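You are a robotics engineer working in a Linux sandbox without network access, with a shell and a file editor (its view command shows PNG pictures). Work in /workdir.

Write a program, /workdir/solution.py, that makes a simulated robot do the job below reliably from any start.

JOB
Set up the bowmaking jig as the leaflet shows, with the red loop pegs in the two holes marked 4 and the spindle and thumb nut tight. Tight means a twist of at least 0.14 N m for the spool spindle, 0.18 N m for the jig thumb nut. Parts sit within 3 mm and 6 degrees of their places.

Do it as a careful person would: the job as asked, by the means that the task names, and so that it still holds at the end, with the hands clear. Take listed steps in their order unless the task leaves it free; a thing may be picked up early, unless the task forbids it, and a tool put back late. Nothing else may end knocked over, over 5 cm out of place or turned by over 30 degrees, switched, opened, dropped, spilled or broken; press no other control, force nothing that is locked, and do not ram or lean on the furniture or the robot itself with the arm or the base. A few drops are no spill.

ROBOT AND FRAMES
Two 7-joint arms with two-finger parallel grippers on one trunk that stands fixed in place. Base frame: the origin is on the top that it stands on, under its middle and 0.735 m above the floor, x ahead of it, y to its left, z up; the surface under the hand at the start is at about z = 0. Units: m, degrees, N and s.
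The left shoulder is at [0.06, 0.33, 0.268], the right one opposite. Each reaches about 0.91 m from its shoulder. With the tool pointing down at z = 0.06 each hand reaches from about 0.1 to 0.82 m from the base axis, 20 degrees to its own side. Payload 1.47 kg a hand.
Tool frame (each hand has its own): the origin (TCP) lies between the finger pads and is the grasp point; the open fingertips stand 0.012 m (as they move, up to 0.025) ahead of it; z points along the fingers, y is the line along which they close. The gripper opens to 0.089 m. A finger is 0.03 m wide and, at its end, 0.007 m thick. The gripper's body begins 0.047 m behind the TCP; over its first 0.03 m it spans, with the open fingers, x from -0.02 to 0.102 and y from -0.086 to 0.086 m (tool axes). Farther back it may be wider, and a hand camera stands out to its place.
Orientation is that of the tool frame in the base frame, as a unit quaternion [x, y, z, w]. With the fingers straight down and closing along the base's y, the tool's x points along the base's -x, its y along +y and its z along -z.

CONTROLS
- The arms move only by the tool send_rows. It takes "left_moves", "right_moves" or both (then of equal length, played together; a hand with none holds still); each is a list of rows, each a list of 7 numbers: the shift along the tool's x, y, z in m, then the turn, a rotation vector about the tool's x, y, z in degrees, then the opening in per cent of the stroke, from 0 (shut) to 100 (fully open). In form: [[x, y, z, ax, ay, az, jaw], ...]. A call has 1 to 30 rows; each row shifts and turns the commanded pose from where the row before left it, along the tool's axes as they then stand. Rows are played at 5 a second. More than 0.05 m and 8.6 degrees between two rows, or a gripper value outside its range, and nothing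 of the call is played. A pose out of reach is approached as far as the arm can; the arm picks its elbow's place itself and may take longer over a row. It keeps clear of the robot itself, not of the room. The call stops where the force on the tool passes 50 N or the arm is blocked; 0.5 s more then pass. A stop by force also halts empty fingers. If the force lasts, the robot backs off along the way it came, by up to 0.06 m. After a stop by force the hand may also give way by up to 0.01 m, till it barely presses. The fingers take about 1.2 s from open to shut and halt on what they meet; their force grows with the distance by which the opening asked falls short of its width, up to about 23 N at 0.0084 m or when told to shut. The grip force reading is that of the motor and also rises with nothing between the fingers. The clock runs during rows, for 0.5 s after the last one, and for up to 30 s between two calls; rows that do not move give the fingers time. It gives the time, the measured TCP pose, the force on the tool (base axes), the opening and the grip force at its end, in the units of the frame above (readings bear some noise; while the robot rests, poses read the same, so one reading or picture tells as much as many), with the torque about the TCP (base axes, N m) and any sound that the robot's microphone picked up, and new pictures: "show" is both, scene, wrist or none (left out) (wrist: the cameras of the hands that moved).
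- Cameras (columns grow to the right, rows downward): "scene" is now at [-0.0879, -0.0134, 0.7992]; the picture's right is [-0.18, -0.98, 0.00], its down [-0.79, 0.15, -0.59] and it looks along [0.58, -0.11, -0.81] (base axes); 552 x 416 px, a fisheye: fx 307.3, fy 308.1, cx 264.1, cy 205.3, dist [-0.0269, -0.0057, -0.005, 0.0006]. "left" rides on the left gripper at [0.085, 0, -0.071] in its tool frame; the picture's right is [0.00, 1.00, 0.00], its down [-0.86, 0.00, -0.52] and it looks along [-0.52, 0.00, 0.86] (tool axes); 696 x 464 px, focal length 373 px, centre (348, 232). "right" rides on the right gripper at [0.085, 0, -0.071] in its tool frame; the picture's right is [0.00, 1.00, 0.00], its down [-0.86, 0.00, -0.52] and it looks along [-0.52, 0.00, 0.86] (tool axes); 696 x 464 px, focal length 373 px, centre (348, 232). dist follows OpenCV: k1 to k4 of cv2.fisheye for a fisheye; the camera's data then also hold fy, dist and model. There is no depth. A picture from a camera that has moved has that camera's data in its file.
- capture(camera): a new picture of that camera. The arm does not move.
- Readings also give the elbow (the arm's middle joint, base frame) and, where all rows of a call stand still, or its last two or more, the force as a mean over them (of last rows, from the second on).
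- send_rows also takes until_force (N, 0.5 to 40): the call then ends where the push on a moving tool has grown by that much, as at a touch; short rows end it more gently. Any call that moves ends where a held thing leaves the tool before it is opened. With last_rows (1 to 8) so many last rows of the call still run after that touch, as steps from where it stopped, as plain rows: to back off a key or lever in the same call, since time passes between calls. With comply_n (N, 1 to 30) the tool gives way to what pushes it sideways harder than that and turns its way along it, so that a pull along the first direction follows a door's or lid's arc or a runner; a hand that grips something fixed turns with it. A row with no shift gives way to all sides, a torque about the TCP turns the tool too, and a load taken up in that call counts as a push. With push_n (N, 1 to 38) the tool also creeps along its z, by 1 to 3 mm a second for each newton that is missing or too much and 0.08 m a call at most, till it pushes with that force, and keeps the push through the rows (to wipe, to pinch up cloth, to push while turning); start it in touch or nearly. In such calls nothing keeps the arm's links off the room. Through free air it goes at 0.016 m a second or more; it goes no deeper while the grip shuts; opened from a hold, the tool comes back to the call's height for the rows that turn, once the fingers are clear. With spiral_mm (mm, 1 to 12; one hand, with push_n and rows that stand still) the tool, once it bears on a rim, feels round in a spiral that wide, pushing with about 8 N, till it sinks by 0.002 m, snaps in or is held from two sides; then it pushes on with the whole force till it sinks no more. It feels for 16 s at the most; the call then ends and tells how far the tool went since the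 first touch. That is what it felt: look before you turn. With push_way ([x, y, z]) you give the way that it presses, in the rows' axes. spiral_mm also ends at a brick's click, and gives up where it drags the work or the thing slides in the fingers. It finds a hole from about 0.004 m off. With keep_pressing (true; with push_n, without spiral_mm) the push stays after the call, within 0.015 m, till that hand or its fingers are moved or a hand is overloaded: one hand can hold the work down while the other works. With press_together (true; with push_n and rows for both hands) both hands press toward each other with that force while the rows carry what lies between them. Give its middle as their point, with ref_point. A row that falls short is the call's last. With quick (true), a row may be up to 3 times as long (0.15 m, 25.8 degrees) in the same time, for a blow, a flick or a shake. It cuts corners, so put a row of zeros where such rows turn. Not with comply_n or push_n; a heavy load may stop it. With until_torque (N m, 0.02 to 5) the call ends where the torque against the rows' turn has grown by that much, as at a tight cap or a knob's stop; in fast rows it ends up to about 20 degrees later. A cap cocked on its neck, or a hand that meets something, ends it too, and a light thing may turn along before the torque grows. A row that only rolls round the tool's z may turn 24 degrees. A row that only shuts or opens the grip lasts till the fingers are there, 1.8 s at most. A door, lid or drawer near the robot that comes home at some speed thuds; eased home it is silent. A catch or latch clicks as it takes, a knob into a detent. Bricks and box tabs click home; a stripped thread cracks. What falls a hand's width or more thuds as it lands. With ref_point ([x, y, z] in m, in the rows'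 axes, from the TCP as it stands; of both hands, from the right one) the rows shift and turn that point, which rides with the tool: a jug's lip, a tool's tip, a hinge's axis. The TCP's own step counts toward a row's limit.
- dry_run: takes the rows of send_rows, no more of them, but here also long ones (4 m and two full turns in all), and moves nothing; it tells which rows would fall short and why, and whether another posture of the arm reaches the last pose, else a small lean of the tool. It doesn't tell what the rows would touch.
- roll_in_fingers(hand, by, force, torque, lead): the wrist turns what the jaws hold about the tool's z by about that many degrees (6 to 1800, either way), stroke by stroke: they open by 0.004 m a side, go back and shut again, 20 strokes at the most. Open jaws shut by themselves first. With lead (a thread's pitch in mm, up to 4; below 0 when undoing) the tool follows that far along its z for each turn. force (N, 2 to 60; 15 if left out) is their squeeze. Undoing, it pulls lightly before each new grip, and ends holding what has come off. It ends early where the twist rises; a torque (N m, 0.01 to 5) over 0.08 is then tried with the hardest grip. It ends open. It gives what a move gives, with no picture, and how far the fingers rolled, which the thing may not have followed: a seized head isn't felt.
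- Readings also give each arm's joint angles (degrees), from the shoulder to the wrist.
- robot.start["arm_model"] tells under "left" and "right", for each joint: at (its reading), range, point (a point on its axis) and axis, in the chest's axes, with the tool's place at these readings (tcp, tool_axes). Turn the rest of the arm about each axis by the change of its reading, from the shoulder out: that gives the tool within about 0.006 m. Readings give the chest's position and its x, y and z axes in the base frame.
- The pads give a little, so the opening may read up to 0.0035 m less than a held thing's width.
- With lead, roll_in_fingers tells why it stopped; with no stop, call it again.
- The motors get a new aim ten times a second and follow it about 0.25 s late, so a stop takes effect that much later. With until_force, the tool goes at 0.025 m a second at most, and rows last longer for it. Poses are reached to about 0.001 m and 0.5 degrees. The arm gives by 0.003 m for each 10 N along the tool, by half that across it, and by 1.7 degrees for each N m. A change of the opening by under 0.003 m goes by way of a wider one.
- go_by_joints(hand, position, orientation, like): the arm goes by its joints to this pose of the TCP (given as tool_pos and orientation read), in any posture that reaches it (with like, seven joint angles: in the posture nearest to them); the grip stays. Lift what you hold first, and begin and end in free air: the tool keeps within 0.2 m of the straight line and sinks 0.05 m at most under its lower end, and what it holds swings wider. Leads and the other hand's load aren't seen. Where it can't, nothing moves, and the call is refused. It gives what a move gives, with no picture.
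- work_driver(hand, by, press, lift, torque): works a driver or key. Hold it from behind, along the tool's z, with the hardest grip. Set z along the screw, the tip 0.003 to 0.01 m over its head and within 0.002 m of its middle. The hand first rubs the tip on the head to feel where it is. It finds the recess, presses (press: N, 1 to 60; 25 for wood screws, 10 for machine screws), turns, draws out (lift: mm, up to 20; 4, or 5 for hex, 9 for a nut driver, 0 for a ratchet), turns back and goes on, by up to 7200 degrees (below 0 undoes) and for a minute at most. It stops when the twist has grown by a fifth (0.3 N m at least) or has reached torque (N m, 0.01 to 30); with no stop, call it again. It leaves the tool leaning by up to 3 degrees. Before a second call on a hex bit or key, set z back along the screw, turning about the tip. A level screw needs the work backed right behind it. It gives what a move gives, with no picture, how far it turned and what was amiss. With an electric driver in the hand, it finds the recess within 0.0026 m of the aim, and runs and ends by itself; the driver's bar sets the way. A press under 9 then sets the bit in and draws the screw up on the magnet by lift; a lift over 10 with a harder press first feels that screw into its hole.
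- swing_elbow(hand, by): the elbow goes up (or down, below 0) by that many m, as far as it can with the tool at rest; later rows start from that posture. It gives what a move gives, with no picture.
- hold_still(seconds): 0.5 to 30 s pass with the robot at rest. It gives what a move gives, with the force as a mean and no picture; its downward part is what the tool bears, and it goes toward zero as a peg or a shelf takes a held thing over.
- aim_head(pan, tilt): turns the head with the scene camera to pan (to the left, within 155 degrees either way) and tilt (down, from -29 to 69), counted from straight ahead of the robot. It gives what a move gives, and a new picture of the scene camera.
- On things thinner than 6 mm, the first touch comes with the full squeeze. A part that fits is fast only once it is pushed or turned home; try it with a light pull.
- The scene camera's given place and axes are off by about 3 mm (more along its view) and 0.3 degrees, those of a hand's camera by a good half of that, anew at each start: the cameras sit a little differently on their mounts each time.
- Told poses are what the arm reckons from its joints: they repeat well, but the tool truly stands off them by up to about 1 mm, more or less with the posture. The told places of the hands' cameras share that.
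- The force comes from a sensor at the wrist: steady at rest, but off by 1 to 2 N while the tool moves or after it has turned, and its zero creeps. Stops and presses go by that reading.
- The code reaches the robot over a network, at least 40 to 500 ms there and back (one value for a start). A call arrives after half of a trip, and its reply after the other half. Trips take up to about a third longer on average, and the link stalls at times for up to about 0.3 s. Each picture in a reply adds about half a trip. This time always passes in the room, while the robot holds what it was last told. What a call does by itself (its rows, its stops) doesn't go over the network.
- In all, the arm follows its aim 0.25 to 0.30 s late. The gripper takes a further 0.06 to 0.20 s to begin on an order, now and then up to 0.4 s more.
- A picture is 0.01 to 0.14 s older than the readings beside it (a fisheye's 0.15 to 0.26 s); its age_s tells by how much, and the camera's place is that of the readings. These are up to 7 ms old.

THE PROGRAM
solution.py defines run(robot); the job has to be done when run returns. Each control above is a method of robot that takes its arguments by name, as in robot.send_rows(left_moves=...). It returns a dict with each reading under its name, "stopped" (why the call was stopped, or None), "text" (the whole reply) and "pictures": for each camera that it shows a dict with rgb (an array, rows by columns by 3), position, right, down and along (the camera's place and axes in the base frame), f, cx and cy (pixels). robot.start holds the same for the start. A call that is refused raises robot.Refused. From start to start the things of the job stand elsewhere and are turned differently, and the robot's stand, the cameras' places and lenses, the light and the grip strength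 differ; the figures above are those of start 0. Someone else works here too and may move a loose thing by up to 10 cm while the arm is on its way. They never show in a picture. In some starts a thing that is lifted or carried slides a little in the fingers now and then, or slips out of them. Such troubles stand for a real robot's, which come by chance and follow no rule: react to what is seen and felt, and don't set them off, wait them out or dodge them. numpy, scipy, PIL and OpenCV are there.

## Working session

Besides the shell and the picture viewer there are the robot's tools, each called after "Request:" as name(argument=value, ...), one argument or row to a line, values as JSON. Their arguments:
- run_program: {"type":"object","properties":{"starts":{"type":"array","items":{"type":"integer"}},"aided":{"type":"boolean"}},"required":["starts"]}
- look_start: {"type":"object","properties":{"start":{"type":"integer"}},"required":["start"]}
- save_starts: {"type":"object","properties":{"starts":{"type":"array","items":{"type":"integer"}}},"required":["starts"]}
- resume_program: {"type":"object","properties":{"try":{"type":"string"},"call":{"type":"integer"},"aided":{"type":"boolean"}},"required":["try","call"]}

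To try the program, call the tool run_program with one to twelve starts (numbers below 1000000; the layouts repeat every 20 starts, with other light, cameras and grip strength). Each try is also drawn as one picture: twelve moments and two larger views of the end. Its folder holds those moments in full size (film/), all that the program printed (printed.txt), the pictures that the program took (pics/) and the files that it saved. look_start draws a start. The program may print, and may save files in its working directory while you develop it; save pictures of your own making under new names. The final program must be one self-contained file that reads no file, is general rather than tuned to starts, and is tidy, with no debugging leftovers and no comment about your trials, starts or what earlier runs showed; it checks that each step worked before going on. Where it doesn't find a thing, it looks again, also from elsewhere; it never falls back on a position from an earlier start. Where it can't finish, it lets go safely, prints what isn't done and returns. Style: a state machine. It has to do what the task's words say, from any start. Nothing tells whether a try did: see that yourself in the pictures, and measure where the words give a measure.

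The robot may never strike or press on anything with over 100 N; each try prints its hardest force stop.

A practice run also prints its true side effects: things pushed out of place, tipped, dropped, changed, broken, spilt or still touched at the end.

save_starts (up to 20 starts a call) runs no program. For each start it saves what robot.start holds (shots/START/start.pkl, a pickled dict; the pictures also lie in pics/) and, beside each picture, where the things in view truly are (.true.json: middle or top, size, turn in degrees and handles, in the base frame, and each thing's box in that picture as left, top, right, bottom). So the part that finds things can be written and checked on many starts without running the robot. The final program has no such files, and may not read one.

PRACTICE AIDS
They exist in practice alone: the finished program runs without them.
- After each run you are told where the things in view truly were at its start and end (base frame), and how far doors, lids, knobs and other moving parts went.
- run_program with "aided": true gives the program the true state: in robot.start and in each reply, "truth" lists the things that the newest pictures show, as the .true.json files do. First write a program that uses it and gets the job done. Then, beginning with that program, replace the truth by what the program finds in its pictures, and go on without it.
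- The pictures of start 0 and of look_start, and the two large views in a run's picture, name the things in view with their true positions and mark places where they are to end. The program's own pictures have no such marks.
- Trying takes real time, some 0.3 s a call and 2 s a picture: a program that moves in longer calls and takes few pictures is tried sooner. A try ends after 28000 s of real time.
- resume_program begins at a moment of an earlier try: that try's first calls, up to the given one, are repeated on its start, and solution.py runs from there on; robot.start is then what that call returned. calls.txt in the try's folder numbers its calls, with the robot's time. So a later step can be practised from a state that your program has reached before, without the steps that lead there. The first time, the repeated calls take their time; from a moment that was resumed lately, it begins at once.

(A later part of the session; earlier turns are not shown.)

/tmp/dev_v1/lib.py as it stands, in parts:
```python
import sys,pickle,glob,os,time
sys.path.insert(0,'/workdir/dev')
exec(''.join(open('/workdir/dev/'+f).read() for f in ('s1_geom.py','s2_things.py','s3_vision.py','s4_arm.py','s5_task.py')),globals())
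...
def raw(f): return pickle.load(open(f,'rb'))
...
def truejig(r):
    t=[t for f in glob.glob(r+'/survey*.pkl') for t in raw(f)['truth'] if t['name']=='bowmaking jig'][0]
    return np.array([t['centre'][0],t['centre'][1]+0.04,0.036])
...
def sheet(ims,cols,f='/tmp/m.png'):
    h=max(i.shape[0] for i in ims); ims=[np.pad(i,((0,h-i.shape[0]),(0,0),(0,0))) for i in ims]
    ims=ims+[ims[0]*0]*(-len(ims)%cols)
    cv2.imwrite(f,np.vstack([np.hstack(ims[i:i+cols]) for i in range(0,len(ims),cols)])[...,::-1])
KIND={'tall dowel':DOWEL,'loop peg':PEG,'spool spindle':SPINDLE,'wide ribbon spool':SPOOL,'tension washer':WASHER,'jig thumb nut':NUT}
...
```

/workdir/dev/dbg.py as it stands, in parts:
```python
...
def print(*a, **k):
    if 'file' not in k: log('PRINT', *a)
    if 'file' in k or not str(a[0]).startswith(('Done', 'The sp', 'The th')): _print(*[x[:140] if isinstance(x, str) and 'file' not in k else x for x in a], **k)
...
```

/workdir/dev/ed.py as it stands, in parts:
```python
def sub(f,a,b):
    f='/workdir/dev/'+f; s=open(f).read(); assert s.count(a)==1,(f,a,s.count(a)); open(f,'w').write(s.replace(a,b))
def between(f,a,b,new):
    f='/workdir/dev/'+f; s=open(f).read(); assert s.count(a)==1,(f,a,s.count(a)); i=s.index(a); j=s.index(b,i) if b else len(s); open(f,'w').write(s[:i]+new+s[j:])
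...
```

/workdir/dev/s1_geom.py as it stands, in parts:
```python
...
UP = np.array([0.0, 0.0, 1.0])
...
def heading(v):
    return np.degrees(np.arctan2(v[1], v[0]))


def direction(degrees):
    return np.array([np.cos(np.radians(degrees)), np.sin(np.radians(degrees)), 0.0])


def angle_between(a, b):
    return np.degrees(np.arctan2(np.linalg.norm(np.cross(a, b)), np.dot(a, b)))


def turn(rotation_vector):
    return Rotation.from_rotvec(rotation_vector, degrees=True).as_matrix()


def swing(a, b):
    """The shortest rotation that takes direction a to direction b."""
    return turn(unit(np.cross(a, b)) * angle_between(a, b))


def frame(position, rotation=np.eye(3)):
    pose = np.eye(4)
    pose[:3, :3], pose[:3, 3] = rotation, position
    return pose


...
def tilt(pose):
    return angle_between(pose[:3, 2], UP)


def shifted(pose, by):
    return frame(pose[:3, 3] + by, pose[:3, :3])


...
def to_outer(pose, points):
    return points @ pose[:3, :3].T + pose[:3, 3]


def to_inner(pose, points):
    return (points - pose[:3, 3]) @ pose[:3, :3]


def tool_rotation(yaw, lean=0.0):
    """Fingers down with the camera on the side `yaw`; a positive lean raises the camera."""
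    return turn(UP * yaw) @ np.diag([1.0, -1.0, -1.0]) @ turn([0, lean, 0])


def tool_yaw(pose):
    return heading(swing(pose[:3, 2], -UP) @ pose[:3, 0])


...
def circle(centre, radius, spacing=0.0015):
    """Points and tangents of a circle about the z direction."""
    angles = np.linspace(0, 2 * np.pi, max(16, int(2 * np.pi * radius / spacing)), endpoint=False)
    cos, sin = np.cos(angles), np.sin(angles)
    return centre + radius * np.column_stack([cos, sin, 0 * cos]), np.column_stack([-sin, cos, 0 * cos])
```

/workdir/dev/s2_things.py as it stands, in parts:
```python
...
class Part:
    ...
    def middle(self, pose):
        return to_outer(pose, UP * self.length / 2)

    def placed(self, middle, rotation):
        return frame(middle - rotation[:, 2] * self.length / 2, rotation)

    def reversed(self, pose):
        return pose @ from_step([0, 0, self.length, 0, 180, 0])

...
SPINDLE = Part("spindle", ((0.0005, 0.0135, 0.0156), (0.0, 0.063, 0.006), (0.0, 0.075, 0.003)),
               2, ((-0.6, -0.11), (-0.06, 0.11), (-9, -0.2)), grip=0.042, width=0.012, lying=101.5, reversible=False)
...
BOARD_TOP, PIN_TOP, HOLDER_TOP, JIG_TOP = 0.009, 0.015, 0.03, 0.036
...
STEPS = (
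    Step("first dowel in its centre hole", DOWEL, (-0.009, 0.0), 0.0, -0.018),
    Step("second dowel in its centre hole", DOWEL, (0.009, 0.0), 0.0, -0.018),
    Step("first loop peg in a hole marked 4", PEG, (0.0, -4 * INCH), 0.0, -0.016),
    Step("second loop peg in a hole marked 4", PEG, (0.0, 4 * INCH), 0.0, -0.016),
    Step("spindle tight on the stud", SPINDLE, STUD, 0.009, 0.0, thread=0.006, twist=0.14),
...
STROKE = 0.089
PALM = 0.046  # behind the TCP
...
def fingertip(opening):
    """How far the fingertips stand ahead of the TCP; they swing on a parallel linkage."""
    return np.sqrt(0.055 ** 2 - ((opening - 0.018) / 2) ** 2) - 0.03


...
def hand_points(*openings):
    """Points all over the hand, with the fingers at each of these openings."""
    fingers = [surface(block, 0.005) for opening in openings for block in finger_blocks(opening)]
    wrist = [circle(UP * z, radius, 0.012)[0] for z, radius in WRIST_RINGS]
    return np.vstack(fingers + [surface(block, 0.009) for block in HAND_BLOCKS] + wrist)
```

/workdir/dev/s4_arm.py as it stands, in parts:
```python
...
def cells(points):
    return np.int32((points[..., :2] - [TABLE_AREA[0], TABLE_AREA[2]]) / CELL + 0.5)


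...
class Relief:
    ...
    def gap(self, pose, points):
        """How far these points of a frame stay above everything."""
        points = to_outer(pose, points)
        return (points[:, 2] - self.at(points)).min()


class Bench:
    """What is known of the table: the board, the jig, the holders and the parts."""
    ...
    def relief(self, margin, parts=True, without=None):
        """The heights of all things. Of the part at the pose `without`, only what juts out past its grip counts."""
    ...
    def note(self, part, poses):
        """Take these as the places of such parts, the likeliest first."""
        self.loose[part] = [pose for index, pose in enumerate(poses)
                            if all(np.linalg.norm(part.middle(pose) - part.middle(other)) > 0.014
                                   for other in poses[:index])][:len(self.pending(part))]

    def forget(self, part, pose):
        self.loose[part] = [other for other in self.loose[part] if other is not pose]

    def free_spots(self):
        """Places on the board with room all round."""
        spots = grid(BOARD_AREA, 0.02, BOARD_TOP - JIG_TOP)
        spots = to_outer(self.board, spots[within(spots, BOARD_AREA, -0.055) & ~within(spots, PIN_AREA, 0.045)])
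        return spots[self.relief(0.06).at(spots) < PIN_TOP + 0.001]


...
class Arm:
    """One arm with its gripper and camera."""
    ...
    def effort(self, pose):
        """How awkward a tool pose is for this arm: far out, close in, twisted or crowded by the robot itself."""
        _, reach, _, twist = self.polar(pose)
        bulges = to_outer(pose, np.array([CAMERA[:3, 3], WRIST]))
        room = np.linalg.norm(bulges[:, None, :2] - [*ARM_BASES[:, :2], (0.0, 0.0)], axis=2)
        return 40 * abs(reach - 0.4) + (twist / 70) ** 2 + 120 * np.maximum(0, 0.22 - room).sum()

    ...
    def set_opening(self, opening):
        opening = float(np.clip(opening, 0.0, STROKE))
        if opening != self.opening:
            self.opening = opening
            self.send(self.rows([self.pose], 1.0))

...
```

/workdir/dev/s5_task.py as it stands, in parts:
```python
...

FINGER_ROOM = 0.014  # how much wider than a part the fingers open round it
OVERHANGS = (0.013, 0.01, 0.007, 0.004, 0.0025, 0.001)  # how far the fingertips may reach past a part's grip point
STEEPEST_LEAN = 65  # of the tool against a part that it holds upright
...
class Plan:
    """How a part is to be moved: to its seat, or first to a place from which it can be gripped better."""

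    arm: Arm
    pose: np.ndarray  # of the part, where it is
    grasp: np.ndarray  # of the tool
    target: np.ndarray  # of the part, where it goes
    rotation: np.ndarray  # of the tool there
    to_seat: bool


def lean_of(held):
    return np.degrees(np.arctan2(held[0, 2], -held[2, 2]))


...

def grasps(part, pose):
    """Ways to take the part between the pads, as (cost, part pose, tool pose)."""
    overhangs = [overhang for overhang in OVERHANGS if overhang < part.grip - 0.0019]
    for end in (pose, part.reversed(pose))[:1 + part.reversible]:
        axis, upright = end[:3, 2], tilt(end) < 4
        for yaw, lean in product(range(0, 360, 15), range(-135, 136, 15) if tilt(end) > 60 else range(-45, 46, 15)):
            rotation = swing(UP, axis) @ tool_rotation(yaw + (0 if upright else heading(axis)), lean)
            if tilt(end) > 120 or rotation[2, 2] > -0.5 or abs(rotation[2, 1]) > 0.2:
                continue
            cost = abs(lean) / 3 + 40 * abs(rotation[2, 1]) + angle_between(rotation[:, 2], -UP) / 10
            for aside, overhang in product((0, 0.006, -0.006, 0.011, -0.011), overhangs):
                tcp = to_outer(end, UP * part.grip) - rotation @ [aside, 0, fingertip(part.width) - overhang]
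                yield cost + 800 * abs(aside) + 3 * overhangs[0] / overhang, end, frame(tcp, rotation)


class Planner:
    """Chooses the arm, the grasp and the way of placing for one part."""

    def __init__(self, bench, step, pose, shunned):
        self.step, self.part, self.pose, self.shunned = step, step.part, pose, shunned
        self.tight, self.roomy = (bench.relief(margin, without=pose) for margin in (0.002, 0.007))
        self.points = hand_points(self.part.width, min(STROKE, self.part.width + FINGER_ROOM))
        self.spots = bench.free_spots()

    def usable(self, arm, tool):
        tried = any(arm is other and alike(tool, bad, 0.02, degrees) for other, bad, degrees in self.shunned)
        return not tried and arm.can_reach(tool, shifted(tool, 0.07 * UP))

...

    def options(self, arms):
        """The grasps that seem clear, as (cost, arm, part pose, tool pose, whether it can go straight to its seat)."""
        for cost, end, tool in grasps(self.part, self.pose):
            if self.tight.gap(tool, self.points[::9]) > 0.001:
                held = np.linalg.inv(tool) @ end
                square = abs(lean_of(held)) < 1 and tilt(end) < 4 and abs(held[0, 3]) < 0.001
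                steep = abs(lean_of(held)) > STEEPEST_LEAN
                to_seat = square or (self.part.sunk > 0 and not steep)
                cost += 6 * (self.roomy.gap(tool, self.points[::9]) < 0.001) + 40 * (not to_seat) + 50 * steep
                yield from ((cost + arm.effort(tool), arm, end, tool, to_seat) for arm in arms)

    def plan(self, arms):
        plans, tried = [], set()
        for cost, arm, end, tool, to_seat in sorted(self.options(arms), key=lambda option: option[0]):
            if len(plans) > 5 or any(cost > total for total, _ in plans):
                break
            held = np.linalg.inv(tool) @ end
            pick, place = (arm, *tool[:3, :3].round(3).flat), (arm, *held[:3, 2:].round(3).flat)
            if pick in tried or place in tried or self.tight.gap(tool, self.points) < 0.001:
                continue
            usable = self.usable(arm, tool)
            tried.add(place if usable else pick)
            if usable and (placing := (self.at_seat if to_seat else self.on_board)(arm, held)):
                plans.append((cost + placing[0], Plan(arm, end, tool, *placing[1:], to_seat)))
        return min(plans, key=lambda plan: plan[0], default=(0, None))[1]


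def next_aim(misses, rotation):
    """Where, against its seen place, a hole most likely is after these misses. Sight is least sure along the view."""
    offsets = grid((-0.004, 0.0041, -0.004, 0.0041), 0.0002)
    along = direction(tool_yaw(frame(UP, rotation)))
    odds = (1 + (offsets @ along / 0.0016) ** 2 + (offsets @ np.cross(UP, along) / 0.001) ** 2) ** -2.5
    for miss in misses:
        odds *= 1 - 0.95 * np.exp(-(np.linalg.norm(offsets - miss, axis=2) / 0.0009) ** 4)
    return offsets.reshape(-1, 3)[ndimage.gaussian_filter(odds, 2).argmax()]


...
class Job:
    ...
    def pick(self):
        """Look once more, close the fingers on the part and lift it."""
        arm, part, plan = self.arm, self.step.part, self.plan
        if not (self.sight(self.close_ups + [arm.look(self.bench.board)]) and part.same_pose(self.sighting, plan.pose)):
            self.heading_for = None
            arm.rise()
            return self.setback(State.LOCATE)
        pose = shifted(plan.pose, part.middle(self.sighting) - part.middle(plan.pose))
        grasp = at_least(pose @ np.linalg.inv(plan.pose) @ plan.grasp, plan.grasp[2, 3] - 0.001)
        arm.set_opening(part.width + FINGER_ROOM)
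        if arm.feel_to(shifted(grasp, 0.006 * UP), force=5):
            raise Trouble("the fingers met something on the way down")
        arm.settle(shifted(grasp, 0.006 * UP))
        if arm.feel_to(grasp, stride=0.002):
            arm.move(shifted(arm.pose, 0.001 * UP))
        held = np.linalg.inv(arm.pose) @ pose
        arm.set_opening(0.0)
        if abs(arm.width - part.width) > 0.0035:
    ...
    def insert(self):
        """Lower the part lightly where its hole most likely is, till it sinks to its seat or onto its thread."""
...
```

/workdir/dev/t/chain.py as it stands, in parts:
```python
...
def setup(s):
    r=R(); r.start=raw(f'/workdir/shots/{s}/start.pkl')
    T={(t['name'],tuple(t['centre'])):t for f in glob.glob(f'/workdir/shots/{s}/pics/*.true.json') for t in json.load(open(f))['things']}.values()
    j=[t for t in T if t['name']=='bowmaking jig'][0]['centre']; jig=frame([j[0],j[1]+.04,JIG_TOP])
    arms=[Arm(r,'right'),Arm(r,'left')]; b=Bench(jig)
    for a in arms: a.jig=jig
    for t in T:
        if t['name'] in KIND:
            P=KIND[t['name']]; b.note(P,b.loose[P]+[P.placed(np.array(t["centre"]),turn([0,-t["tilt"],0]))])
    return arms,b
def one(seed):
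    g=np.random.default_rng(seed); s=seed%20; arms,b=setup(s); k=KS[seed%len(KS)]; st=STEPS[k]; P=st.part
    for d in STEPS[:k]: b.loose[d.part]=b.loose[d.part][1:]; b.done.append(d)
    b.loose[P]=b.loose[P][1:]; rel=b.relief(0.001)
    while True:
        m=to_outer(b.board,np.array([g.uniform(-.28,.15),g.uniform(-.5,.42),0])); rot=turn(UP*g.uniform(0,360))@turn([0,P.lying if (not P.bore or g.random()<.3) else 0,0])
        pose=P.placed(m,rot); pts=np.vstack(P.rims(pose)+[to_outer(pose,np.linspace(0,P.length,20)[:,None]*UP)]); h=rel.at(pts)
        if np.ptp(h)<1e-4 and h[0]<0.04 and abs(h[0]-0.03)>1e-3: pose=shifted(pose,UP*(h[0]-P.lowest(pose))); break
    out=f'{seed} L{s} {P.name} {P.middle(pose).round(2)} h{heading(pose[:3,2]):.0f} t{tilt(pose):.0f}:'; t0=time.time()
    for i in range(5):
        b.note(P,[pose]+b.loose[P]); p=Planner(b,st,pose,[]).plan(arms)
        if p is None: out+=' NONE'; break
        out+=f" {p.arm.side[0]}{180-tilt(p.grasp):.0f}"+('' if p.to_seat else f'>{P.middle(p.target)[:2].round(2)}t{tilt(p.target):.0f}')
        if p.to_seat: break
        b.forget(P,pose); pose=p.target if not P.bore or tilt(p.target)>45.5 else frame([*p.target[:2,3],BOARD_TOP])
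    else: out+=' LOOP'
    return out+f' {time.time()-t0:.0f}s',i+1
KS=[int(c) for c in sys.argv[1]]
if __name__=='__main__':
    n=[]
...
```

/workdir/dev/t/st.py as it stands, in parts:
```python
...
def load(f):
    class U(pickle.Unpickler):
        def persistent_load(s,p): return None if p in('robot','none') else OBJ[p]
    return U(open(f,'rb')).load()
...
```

```bash
cd /workdir/dev; cat > t/fall.py <<'EOF'
# realistic fallen poses: near the carry line, rolled till contact, or leaning on an edge
import sys; sys.path.insert(0,'/workdir/dev')
from lib import *
import json
from multiprocessing import Pool
class R: pass
def setup(s):
    r=R(); r.start=raw(f'/workdir/shots/{s}/start.pkl')
    T={(t['name'],tuple(t['centre'])):t for f in glob.glob(f'/workdir/shots/{s}/pics/*.true.json') for t in json.load(open(f))['things']}.values()
    j=[t for t in T if t['name']=='bowmaking jig'][0]['centre']; jig=frame([j[0],j[1]+.04,JIG_TOP])
    arms=[Arm(r,'right'),Arm(r,'left')]; b=Bench(jig)
    for a in arms: a.jig=jig
    for t in T:
        if t['name'] in KIND:
            P=KIND[t['name']]; b.note(P,b.loose[P]+[P.placed(np.array(t["centre"]),turn([0,-t["tilt"],0]))])
    return arms,b
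def skin(P):
    return np.vstack([circle(UP*z,r,0.003)[0] for lo,hi,r in P.barrels for z in np.linspace(lo,hi,int((hi-lo)/0.004)+2)])
def fallen(seed,KS):
    g=np.random.default_rng(seed); s=seed%20; arms,b=setup(s); k=KS[(seed//20)%len(KS)]; st=STEPS[k]; P=st.part
    for d in STEPS[:k]: b.loose[d.part]=b.loose[d.part][1:]; b.done.append(d)
    src=b.loose[P][0][:3,3] if b.loose[P] else np.array([.25,0,0]); b.loose[P]=b.loose[P][1:]; rel=b.relief(0.0005); S=skin(P); dst=st.pose(b.jig)[:3,3]
    def rest(m,yaw,t):
        p=P.placed(np.array([m[0],m[1],0.1]),turn(UP*yaw)@turn([0,t,0])); return shifted(p,-UP*rel.gap(p,S))
    while True:
        m=src+(dst-src)*g.uniform(0,1)+g.normal(0,0.015 if P.bore else 0.04,3); yaw=g.uniform(0,360)
        t0=P.lying if (not P.bore or g.random()<.1) else 0
        # descend: local minimisation of the height of the middle
        best=(m,yaw,t0); pose=rest(*best)
        for it in range(400):
            c=(best[0]+g.normal(0,0.0015,3)*(it>100),best[1]+g.normal(0,2)*(it>100),best[2]+g.normal(0,3)); p=rest(*c)
            if P.middle(p)[2]<P.middle(pose)[2]-1e-5: best,pose=c,p
        if P.middle(pose)[2]>0.06: continue
        if not P.bore and P is not SPINDLE and g.random()<.6:   # roll till contact or some way
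            m,yaw,t=best; d=direction(yaw+90)*g.choice([-1,1]); z=P.middle(pose)[2]
            for i in range(int(g.uniform(0,120))):
                p=rest(m+d*0.001,yaw,t)
                if P.middle(p)[2]>z+0.0007: break
                m=m+d*0.001; pose=p
            if g.random()<.6:    # line up along what it met
                for i in range(60):
                    for dy in (-2,2,0):
                        p=rest(m+d*0.001,yaw+dy,t)
                        if P.middle(p)[2]<z+0.0007 and i<60 and P.middle(rest(m+d*0.002,yaw,t))[2]>z+0.0007: m=m+d*0.001; yaw+=dy; pose=p; break
            for it in range(60):
                p=rest(m,yaw,t+(dt:=g.normal(0,3)))
                if P.middle(p)[2]<P.middle(pose)[2]: pose=p; t+=dt
        if P.reversible and tilt(pose)>90: pose=P.reversed(pose)
        return arms,b,st,pose
def one(seed):
    arms,b,st,pose=fallen(seed,KS); P=st.part; first=pose
    out=f'{seed} L{seed%20} {P.name} {to_inner(b.jig,P.middle(pose)).round(3)} h{heading(pose[:3,2]):.0f} t{tilt(pose):.0f}:'; t0=time.time()
    b.note(P,[pose]+b.loose[P]); h=b.relief(0.0).heights; c=cells(P.middle(pose)); im=np.pad(h,130)[c[0]:c[0]+260,c[1]:c[1]+260][::-1,::-1]
    im=cv2.applyColorMap(np.uint8(np.clip(im/0.14,0,1)**.6*255),cv2.COLORMAP_TURBO)[...,::-1].copy(); cv2.putText(im,f'{seed} t{tilt(pose):.0f}',(2,12),0,.45,(255,255,255),1)
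    for i in range(5):
        b.note(P,[pose]+b.loose[P]); p=Planner(b,st,pose,[]).plan(arms)
        if p is None: out+=' NONE'; break
        out+=f" {p.arm.side[0]}{180-tilt(p.grasp):.0f}"+('' if p.to_seat else f'>{P.middle(p.target)[:2].round(2)}t{tilt(p.target):.0f}')
        if p.to_seat: break
        b.forget(P,pose); pose=p.target if not P.bore or tilt(p.target)>45.5 else frame([*p.target[:2,3],BOARD_TOP])
    else: out+=' LOOP'
    return out+f' {time.time()-t0:.0f}s',i+1,im,time.time()-t0
if __name__=='__main__':
    KS=[int(c) for c in sys.argv[1]]; n=[]; ims=[]; T=[]
    seeds=range(int(sys.argv[2]),int(sys.argv[3])) if ',' not in sys.argv[2] else [int(x) for x in sys.argv[2].split(',') if x]
    for o,k,im,dt in Pool(2).imap(one,seeds):
        n.append(k); T.append(dt)
        bad='NONE' in o or 'LOOP' in o
        if bad: ims.append(im)
        if (bad or k>3 or ',' in sys.argv[2]) and not os.environ.get('Q'): print(o,flush=True)
    print(np.bincount(n),'bad',len(ims),'of',len(n),'time max',round(max(T)),'mean',round(np.mean(T),1))
    if ims: sheet(ims[:24],6,f'/tmp/fall{sys.argv[1]}.png')
EOF
export OMP_NUM_THREADS=1 OPENBLAS_NUM_THREADS=1; export Q=1; for k in 01 23 4 5 6 7; do echo $k; timeout 280 python3 t/fall.py $k 0 120 2>&1 | tail -30; done
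```

```text
01
[ 0 90 24  5  1] bad 14 of 120 time max 6 mean 1.2
23
[ 0 96 23  1] bad 48 of 120 time max 4 mean 0.7
4
[ 0 32 33 41  9  5] bad 34 of 120 time max 7 mean 2.5
5
[  0 108  12] bad 0 of 120 time max 4 mean 2.0
6
[  0 107  13] bad 3 of 120 time max 1 mean 0.6
7
[ 0 90 30] bad 7 of 120 time max 2 mean 0.9
```

View /tmp/fall23.png

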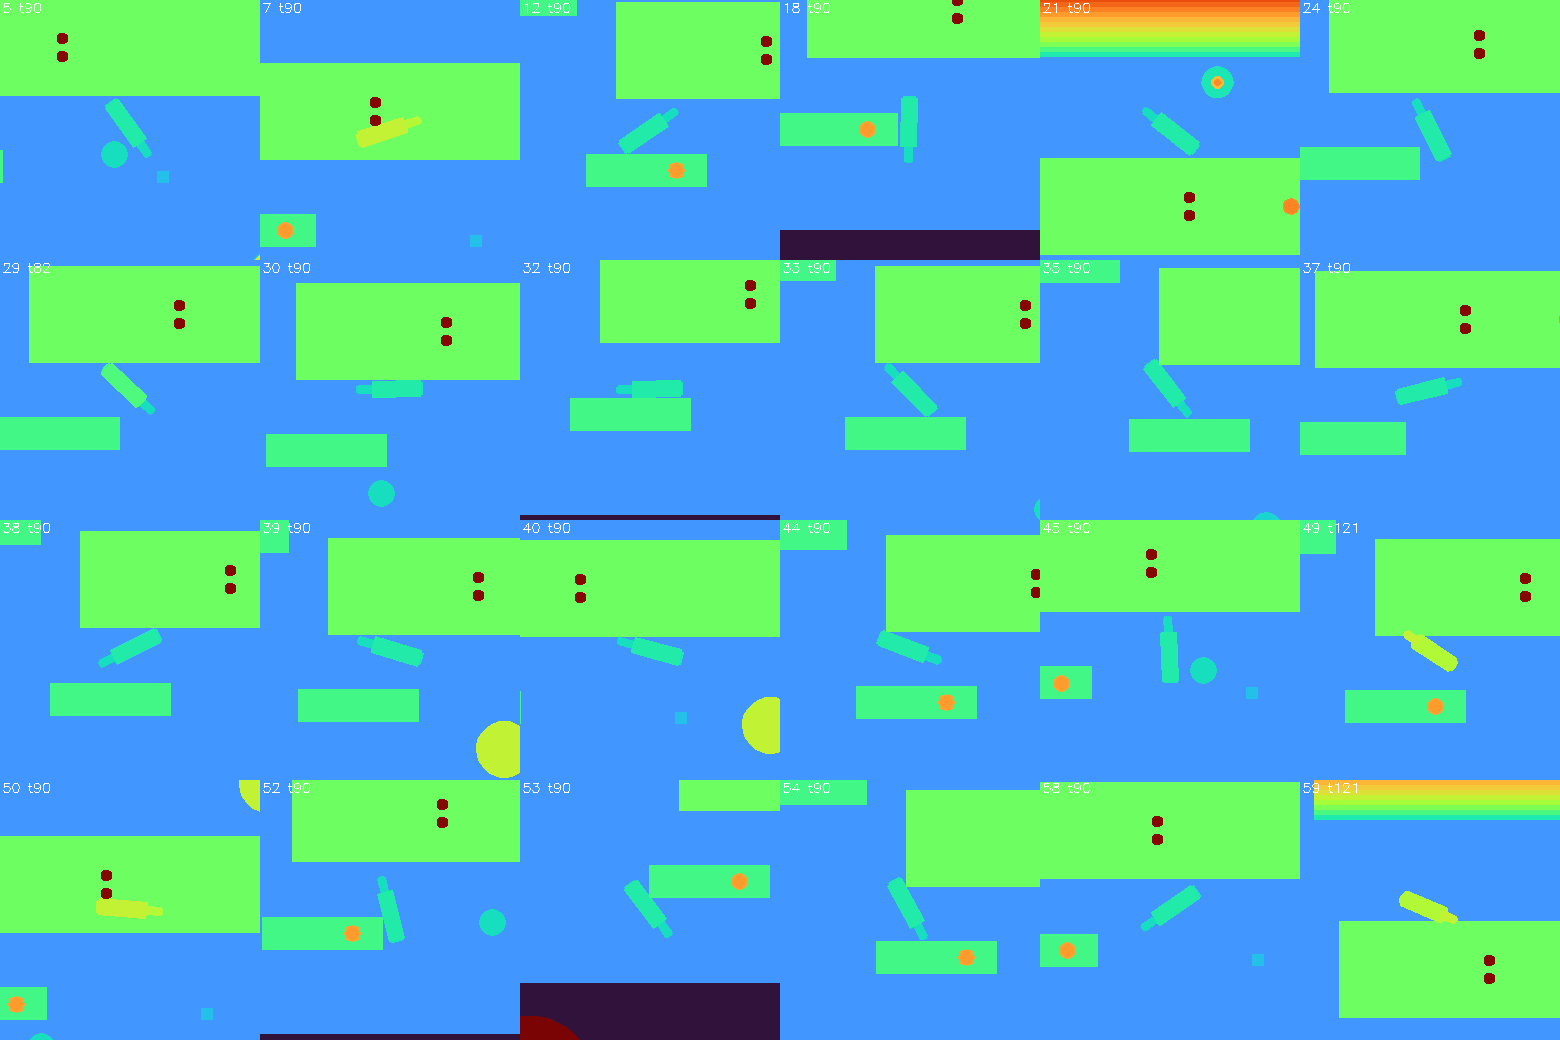

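View /tmp/fall4.png

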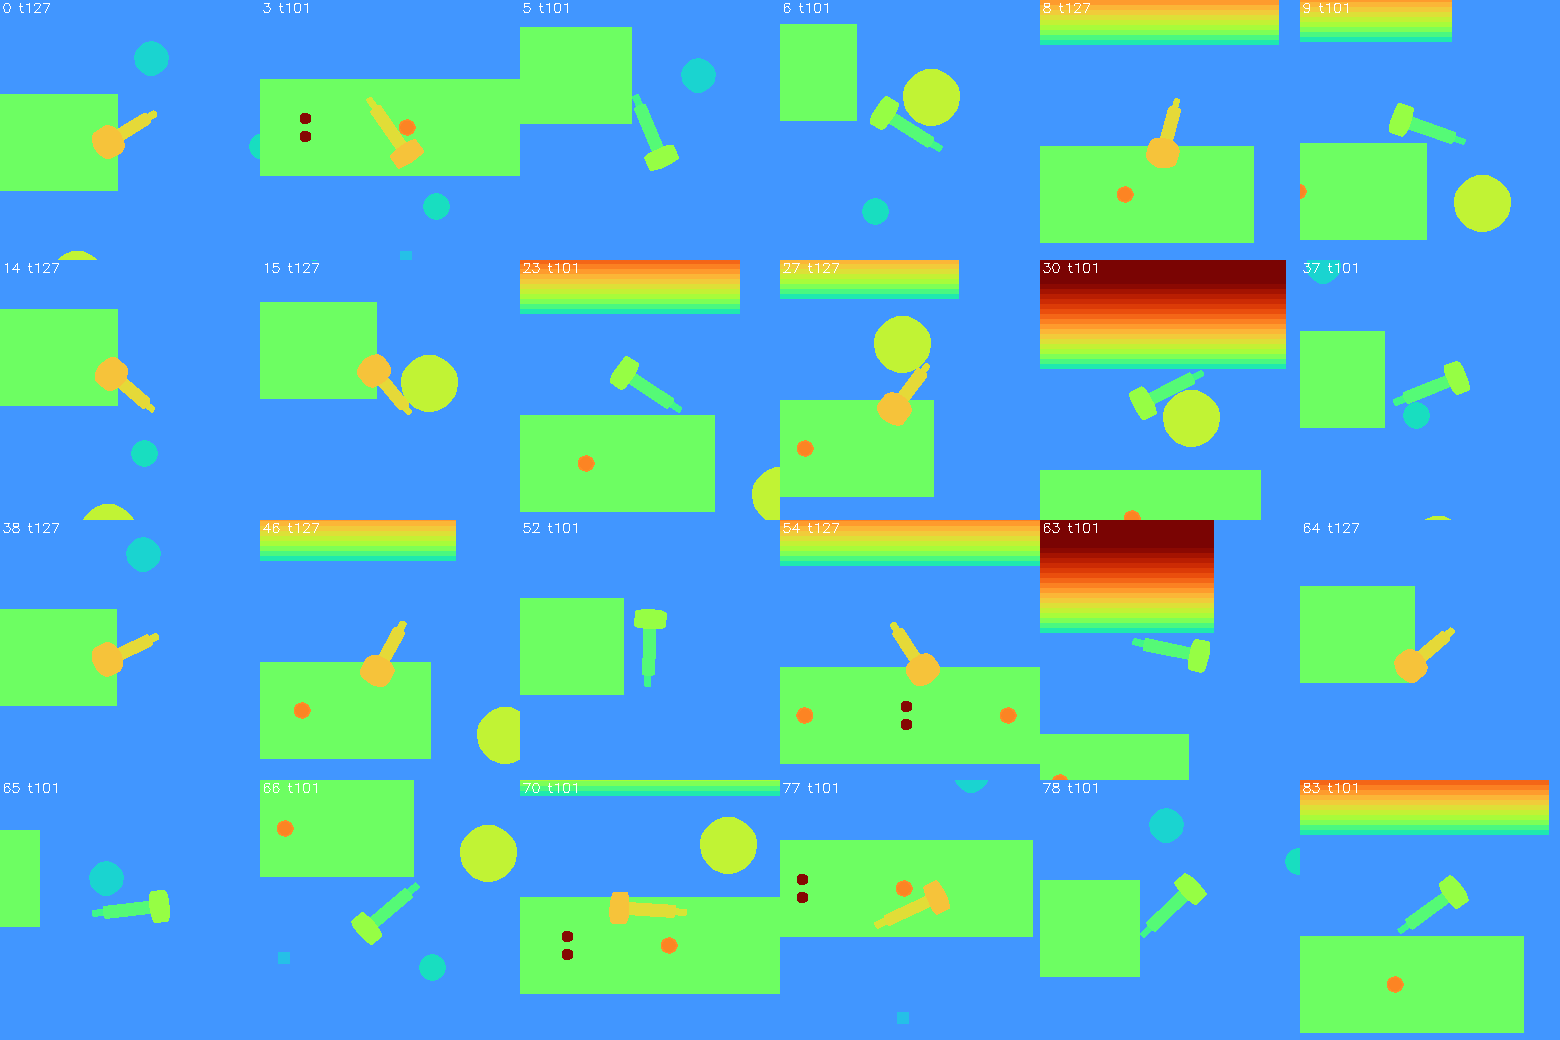

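```bash
cd /workdir/dev; rm -rf bak; mkdir bak; cp s*.py bak/; cat ed.py; cat > /tmp/e1.py <<'EOF'
import sys; sys.path.insert(0,'/workdir/dev')
from ed import *
between(K,'def grasps(part, pose):','class Planner:','''def grasps(part, pose):
    """Ways to take the part between the pads, as (cost, part pose, tool pose)."""
    overhangs = [overhang for overhang in OVERHANGS if overhang < part.grip - 0.0019]
    places = [(0.0, aside) for aside in (0.0, 0.006, -0.006, 0.011, -0.011)]
    if tilt(pose) > 30 and not part.bore:
        low, high = next(ends for *ends, radius in part.barrels if 2 * radius == part.width)
        places = [(height - part.grip, 0.0) for height in np.arange(high + 0.007, low - 0.0071, -0.005)]
    for end in (pose, part.reversed(pose))[:1 + part.reversible]:
        axis, upright = end[:3, 2], tilt(end) < 4
        for yaw, lean in product(range(0, 360, 15), range(-165, 166, 15) if tilt(end) > 60 else range(-45, 46, 15)):
            rotation = swing(UP, axis) @ tool_rotation(yaw + (0 if upright else heading(axis)), lean)
            if tilt(end) > (120 if part.reversible else 170) or rotation[2, 2] > -0.5 or abs(rotation[2, 1]) > 0.2:
                continue
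            cost = abs(lean) / 3 + 40 * abs(rotation[2, 1]) + angle_between(rotation[:, 2], -UP) / 10
            for (along, aside), overhang in product(places, overhangs):
                tcp = to_outer(end, UP * (part.grip + along)) - rotation @ [aside, 0, fingertip(part.width) - overhang]
                if (np.array([end[:3, 3], end[:3, 3] + axis * part.length]) - tcp).dot(rotation[:, 2]).min() > 0.005 - PALM:
                    yield cost + 800 * abs(aside) + 500 * abs(along) + 3 * overhangs[0] / overhang, end, frame(tcp, rotation)


''')
sub(K,'''part.width + FINGER_ROOM))
        self.spots''','''part.width + float(os.environ.get('FR',0.014))))
        self.spots''')
EOF
python3 /tmp/e1.py; export OMP_NUM_THREADS=1 OPENBLAS_NUM_THREADS=1; export Q=1; for fr in 0.014 0.006; do for k in 01 23 4; do echo $fr $k; FR=$fr timeout 280 python3 t/fall.py $k 0 60 2>&1 | tail -30; done; done
```

```text
def sub(f,a,b):
    f='/workdir/dev/'+f; s=open(f).read(); assert s.count(a)==1,(f,a,s.count(a)); open(f,'w').write(s.replace(a,b))
def between(f,a,b,new):
    f='/workdir/dev/'+f; s=open(f).read(); assert s.count(a)==1,(f,a,s.count(a)); i=s.index(a); j=s.index(b,i) if b else len(s); open(f,'w').write(s[:i]+new+s[j:])
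G,T,V,A,K='s1_geom.py','s2_things.py','s3_vision.py','s4_arm.py','s5_task.py'
0.014 01
[ 0 28  0  0  0 32] bad 35 of 60 time max 19 mean 6.2
0.014 23
[ 0 19  0  0  0 41] bad 54 of 60 time max 9 mean 3.9
0.014 4
[ 0 10  3  0  0 47] bad 57 of 60 time max 11 mean 3.8
0.006 01
[ 0 28  0  0  0 32] bad 35 of 60 time max 29 mean 4.8
0.006 23
Still running in the background as job /tmp/bash_jobs.1000/cfa573d86129 (pid 7598).
```

```bash
kill -- -$(cat /tmp/bash_jobs.1000/cfa573d86129/pid); cd /workdir/dev; export OMP_NUM_THREADS=1 OPENBLAS_NUM_THREADS=1; python3 t/fall.py 23 0,1,2,3; diff bak/s5_task.py s5_task.py
```

```text
0 L0 loop peg [-0.108  0.011 -0.019] h-88 t90: l0>[0.39 0.25]t90 l0>[ 0.27 -0.01]t90 r0>[ 0.43 -0.27]t90 r0>[0.31 0.01]t90 r0>[ 0.43 -0.27]t90 LOOP 12s
1 L1 loop peg [-0.024  0.034  0.008] h101 t90: l0>[ 0.26 -0.04]t90 r0>[ 0.48 -0.34]t90 r0>[ 0.48 -0.42]t90 r0>[ 0.48 -0.34]t90 r0>[ 0.48 -0.42]t90 LOOP 8s
2 L2 loop peg [-0.113  0.073  0.002] h-144 t90: r60 1s
3 L3 loop peg [-0.168  0.08  -0.019] h34 t90: r0>[0.27 0.04]t90 l0>[ 0.27 -0.08]t90 l0>[0.31 0.04]t90 l0>[ 0.27 -0.08]t90 l0>[0.31 0.04]t90 LOOP 9s
[0 1 0 0 0 3] bad 3 of 4 time max 12 mean 7.5
58a59,62
>     places = [(0.0, aside) for aside in (0.0, 0.006, -0.006, 0.011, -0.011)]
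>     if tilt(pose) > 30 and not part.bore:
>         low, high = next(ends for *ends, radius in part.barrels if 2 * radius == part.width)
>         places = [(height - part.grip, 0.0) for height in np.arange(high + 0.007, low - 0.0071, -0.005)]
61c65
<         for yaw, lean in product(range(0, 360, 15), range(-135, 136, 15) if tilt(end) > 60 else range(-45, 46, 15)):
---
>         for yaw, lean in product(range(0, 360, 15), range(-165, 166, 15) if tilt(end) > 60 else range(-45, 46, 15)):
63c67
<             if tilt(end) > 120 or rotation[2, 2] > -0.5 or abs(rotation[2, 1]) > 0.2:
---
>             if tilt(end) > (120 if part.reversible else 170) or rotation[2, 2] > -0.5 or abs(rotation[2, 1]) > 0.2:
66,68c70,73
<             for aside, overhang in product((0, 0.006, -0.006, 0.011, -0.011), overhangs):
<                 tcp = to_outer(end, UP * part.grip) - rotation @ [aside, 0, fingertip(part.width) - overhang]
<                 yield cost + 800 * abs(aside) + 3 * overhangs[0] / overhang, end, frame(tcp, rotation)
---
>             for (along, aside), overhang in product(places, overhangs):
>                 tcp = to_outer(end, UP * (part.grip + along)) - rotation @ [aside, 0, fingertip(part.width) - overhang]
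>                 if (np.array([end[:3, 3], end[:3, 3] + axis * part.length]) - tcp).dot(rotation[:, 2]).min() > 0.005 - PALM:
>                     yield cost + 800 * abs(aside) + 500 * abs(along) + 3 * overhangs[0] / overhang, end, frame(tcp, rotation)
77c82
<         self.points = hand_points(self.part.width, min(STROKE, self.part.width + FINGER_ROOM))
---
>         self.points = hand_points(self.part.width, min(STROKE, self.part.width + float(os.environ.get('FR',0.014))))
```

```bash
cd /workdir/dev; export OMP_NUM_THREADS=1 OPENBLAS_NUM_THREADS=1; cat > /tmp/d1.py <<'EOF'
import sys; sys.path.insert(0,'/workdir/dev/t')
from fall import *
arms,b,st,pose=fallen(3,[2,3]); P=st.part
b.note(P,[pose]+b.loose[P]); pl=Planner(b,st,pose,[])
O=sorted(pl.options(arms),key=lambda o:o[0]); print(len(O))
seen=set()
for c,arm,end,tool,ts in O:
    held=np.linalg.inv(tool)@end; key=(arm.side,round(lean_of(held)),round(tool_yaw(tool)))
    if key in seen: continue
    seen.add(key); print(round(c,1),key,ts,round(180-tilt(tool)),pl.tight.gap(tool,pl.points).round(4),pl.usable(arm,tool),(lambda r:r and round(r[0],1))((pl.at_seat if ts else pl.on_board)(arm,held)))
EOF
python3 /tmp/d1.py
```

```text
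320
54.4 ('left', -60, -146) True 30 -0.0083 True None
56.1 ('right', -60, -146) True 30 -0.0083 False None
65.3 ('left', -45, -146) True 45 -0.0295 False None
66.9 ('right', -45, -146) True 45 -0.0295 False None
137.4 ('right', 90, 34) False 0 0.001 True 3.0
138.6 ('left', 90, 34) False 0 0.001 True 4.1
139.8 ('left', -90, -146) False 0 0.001 True 2.9
141.6 ('right', -90, -146) False 0 0.001 True 2.4
142.9 ('left', -75, -146) False 15 0.0003 True None
144.3 ('right', 75, 34) False 15 -0.0067 True None
144.8 ('right', -75, -146) False 15 0.0003 True None
145.2 ('left', 75, 34) False 15 -0.0067 True None
145.6 ('right', 105, 34) False 15 0.0003 True None
146.8 ('left', 105, 34) False 15 0.0003 True None
149.7 ('left', -105, -146) False 15 0.0003 True None
151.5 ('right', -105, -146) False 15 0.0003 True None
157.3 ('right', 120, 34) False 30 -0.003 True None
158.7 ('left', 120, 34) False 30 -0.003 True None
163.2 ('left', -120, -146) False 30 -0.003 True None
164.8 ('right', -120, -146) False 30 -0.003 True None
180.5 ('right', 135, 34) False 45 -0.0747 True None
181.4 ('left', 135, 34) False 45 -0.0747 False None
```

```bash
cd /workdir/dev; cp bak/s5_task.py .; cat > /tmp/e1.py <<'EOF'
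import sys; sys.path.insert(0,'/workdir/dev')
from ed import *
sub(K,'''FINGER_ROOM = 0.014  # how much wider than a part the fingers open round it
''','''FINGER_ROOMS = (0.014, 0.006)  # how much wider than a part the fingers open round it: as a rule, and if cramped
ASIDES = (0.0, 0.006, -0.006, 0.011, -0.011)  # how far off the pads' middle a part may be gripped
''')
sub(K,'''    grasp: np.ndarray  # of the tool
''','''    grasp: np.ndarray  # of the tool
    opening: float  # of the fingers round the part
''')
between(K,'def grasps(part, pose):','class Planner:','''def attitudes(part, pose):
    """Ways to turn the tool so that its pads meet the part's sides, as (cost, part pose, tool rotation)."""
    for end in (pose, part.reversed(pose))[:1 + (part.reversible and tilt(pose) > 60)]:
        axis, upright = end[:3, 2], tilt(end) < 4
        for yaw, lean in product(range(0, 360, 15), range(-165, 166, 15) if tilt(end) > 60 else range(-45, 46, 15)):
            rotation = swing(UP, axis) @ tool_rotation(yaw + (0 if upright else heading(axis)), lean)
            if rotation[2, 2] < -0.499 and abs(rotation[2, 1]) < 0.2:
                yield abs(lean) / 3 + 40 * abs(rotation[2, 1]) + angle_between(rotation[:, 2], -UP) / 10, end, rotation


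def grips(part, fallen):
    """Where the pads may sit, as (cost, opening, height on the part, place on the pads), the best first."""
    low, high = next(ends for *ends, radius in part.barrels if 2 * radius > part.width - 0.001)
    heights = [part.grip, *np.linspace(low + 0.004, high - 0.004, 9 * (fallen and not part.bore))]
    return sorted((20 * cramped + 500 * abs(height - part.grip) + 800 * abs(aside) + 3 * OVERHANGS[0] / overhang,
                   min(STROKE, part.width + room), height, (aside, 0.0, fingertip(part.width) - overhang))
                  for (cramped, room), height, aside, overhang in product(enumerate(FINGER_ROOMS), heights, ASIDES, OVERHANGS)
                  if overhang < part.grip - 0.0019)


''')
sub(K,'''        self.points = hand_points(self.part.width, min(STROKE, self.part.width + FINGER_ROOM))
        self.spots = bench.free_spots()
''','''        self.points = hand_points(self.part.width, min(STROKE, self.part.width + FINGER_ROOMS[0]))
        self.spots = bench.free_spots()
        self.grasps = list(self.clear_grasps())

    def clear_grasps(self):
        """For each attitude, the best grasp at which the hand is clear, as (cost, part pose, tool pose, opening)."""
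        part, places = self.part, grips(self.part, tilt(self.pose) > 30)
        for cost, end, rotation in attitudes(part, self.pose):
            for extra, opening, height, place in places:
                tool = frame(to_outer(end, UP * height) - rotation @ place, rotation)
                points = hand_points(part.width, opening)
                if all(self.tight.gap(tool, some) > 0.001 for some in (points[::19], points)) \\
                        and to_inner(tool, to_outer(end, np.outer([0, part.length], UP)))[:, 2].min() > 0.005 - PALM:
                    yield cost + extra + 6 * (self.roomy.gap(tool, points) < 0.001), end, tool, opening
                    break
''')
between(K,'    def options(self, arms):','def next_aim','''    def options(self, arms):
        """What may be tried, as (cost, arm, part pose, tool pose, opening, whether it goes straight to its seat)."""
        for (cost, end, tool, opening), arm in product(self.grasps, arms):
            held = np.linalg.inv(tool) @ end
            square = abs(lean_of(held)) < 1 and tilt(end) < 4 and abs(held[0, 3]) < 0.001
            steep = abs(lean_of(held)) > STEEPEST_LEAN
            if square or (self.part.sunk and not steep):
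                yield cost + arm.effort(tool), arm, end, tool, opening, True
            yield cost + arm.effort(tool) + 40 + 50 * steep, arm, end, tool, opening, False

    def plan(self, arms):
        plans, tried = [], set()
        for cost, arm, end, tool, opening, to_seat in sorted(self.options(arms), key=lambda option: option[0]):
            if len(plans) > 5 or any(cost > total for total, _ in plans):
                break
            held = np.linalg.inv(tool) @ end
            way = (arm, to_seat, *held[:3, 2:].round(3).flat)
            if way not in tried and self.usable(arm, tool):
                tried.add(way)
                if placing := (self.at_seat if to_seat else self.on_board)(arm, held):
                    plans.append((cost + placing[0], Plan(arm, end, tool, opening, *placing[1:], to_seat)))
        return min(plans, key=lambda plan: plan[0], default=(0, None))[1]


''')
sub(K,"arm.set_opening(part.width + FINGER_ROOM)","arm.set_opening(plan.opening)")
EOF
python3 /tmp/e1.py; export OMP_NUM_THREADS=1 OPENBLAS_NUM_THREADS=1; export Q=1; for k in 01 23 4; do echo $k; timeout 180 python3 t/fall.py $k 0 60 2>&1 | tail -30; done
```

```text
01
[ 0 49  5  0  0  6] bad 9 of 60 time max 13 mean 2.0
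23
[ 0 35 23  2] bad 10 of 60 time max 3 mean 1.0
4
[ 0 11 21 19  7  2] bad 11 of 60 time max 5 mean 1.3
```

```bash
cd /workdir/dev; export OMP_NUM_THREADS=1 OPENBLAS_NUM_THREADS=1; unset Q; timeout 280 python3 t/fall.py 01 0 60 2>&1 | tail -30; timeout 280 python3 t/fall.py 4 0 60 2>&1 | tail -30; python3 -c "
import cv2,numpy as np
cv2.imwrite('/tmp/m.png',np.vstack([cv2.imread(f'/tmp/fall{k}.png') for k in ('01','23','4')]))"
```

```text
16 L16 dowel [ 0.049  0.176 -0.022] h18 t90: NONE 1s
22 L2 dowel [-0.031  0.018  0.005] h165 t90: r30>[ 0.47 -0.37]t0 r0>[ 0.43 -0.47]t0 r0>[ 0.47 -0.39]t0 r0>[ 0.45 -0.47]t0 r0>[ 0.47 -0.39]t0 LOOP 13s
24 L4 dowel [ 0.09   0.099 -0.007] h-147 t76: l31>[ 0.26 -0.04]t0 r0>[ 0.46 -0.34]t0 r0>[ 0.48 -0.42]t0 r0>[ 0.48 -0.34]t0 r0>[ 0.48 -0.42]t0 LOOP 10s
26 L6 dowel [-0.088  0.152 -0.016] h108 t85: r25>[0.26 0.01]t0 r0>[ 0.46 -0.29]t0 r0>[ 0.48 -0.37]t0 r0>[ 0.48 -0.29]t0 r0>[ 0.46 -0.39]t0 LOOP 8s
28 L8 dowel [0.02  0.023 0.005] h18 t90: l30>[0.31 0.04]t0 l0>[ 0.27 -0.08]t0 l0>[0.31 0.04]t0 l0>[ 0.27 -0.08]t0 l0>[0.31 0.04]t0 LOOP 6s
32 L12 dowel [ 0.071  0.182 -0.022] h-106 t90: l0>[0.39 0.47]t90 l30>[0.39 0.39]t0 l0>[0.39 0.47]t0 l0>[0.39 0.39]t0 l0>[0.39 0.47]t0 LOOP 10s
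33 L13 dowel [ 0.008  0.167 -0.022] h-175 t90: NONE 1s
39 L19 dowel [ 0.103  0.105 -0.022] h-137 t90: l30>[0.52 0.22]t0 l0>[0.52 0.3 ]t0 l0>[0.52 0.22]t0 l0>[0.52 0.3 ]t0 l0>[0.52 0.22]t0 LOOP 10s
56 L16 dowel [ 0.017  0.172 -0.022] h-170 t90: NONE 1s
[ 0 49  5  0  0  6] bad 9 of 60 time max 13 mean 1.8
0 L0 spindle [ 0.013 -0.242 -0.002] h-58 t127: NONE 1s
3 L3 spindle [-0.002 -0.084  0.011] h35 t101: NONE 0s
5 L5 spindle [-0.054 -0.248 -0.016] h23 t101: NONE 0s
6 L6 spindle [-0.057 -0.283 -0.016] h-122 t101: NONE 0s
8 L8 spindle [ 0.065 -0.146 -0.002] h-15 t127: r8>[ 0.45 -0.24]t102 r12>[0.29 0.04]t102 r56>[ 0.39 -0.22]t0 r0 3s
9 L9 spindle [ 0.062 -0.233 -0.016] h-109 t101: NONE 0s
12 L12 spindle [-0.009 -0.262 -0.016] h127 t101: r11>[ 0.47 -0.25]t102 r12>[ 0.45 -0.17]t102 r56>[ 0.47 -0.27]t0 r0 2s
14 L14 spindle [-0.032 -0.242 -0.002] h-131 t127: NONE 0s
15 L15 spindle [-0.039 -0.243 -0.002] h-140 t127: NONE 0s
23 L3 spindle [ 0.074 -0.165 -0.016] h-123 t101: NONE 0s
26 L6 spindle [-0.25  -0.153 -0.025] h-67 t101: l11>[ 0.22 -0.13]t102 l12>[ 0.26 -0.01]t102 r12>[ 0.46 -0.29]t102 r42>[ 0.48 -0.39]t0 r0 5s
27 L7 spindle [ 0.059 -0.206 -0.002] h-37 t127: NONE 0s
28 L8 spindle [ 0.023 -0.171  0.011] h18 t101: r4>[ 0.47 -0.22]t101 r12>[ 0.41 -0.3 ]t102 r42>[ 0.49 -0.24]t0 r0 3s
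30 L10 spindle [ 0.129 -0.139 -0.016] h-63 t101: NONE 0s
32 L12 spindle [-0.023 -0.301 -0.016] h-112 t101: r11>[ 0.47 -0.25]t102 r12>[ 0.45 -0.17]t102 r56>[ 0.47 -0.27]t0 r0 2s
37 L17 spindle [-0.01  -0.275 -0.016] h112 t101: NONE 0s
42 L2 spindle [-0.084 -0.143 -0.016] h34 t101: r4>[ 0.45 -0.41]t102 r4>[ 0.53 -0.45]t102 r56>[ 0.43 -0.41]t0 r0 2s
46 L6 spindle [ 0.061 -0.189 -0.002] h-29 t127: r22>[ 0.48 -0.29]t102 r12>[ 0.48 -0.37]t102 r56>[ 0.48 -0.29]t0 r0 2s
50 L10 spindle [ 0.018 -0.141  0.011] h92 t101: r4>[ 0.44 -0.22]t102 r12>[ 0.48 -0.32]t102 r12>[ 0.4  -0.22]t102 r42>[ 0.5  -0.24]t0 r0 3s
55 L15 spindle [-0.153 -0.198 -0.016] h178 t101: r4>[ 0.45 -0.4 ]t102 r4>[ 0.49 -0.32]t102 r56>[ 0.43 -0.44]t0 r0 2s
[ 0 11 21 19  7  2] bad 11 of 60 time max 5 mean 1.2
```

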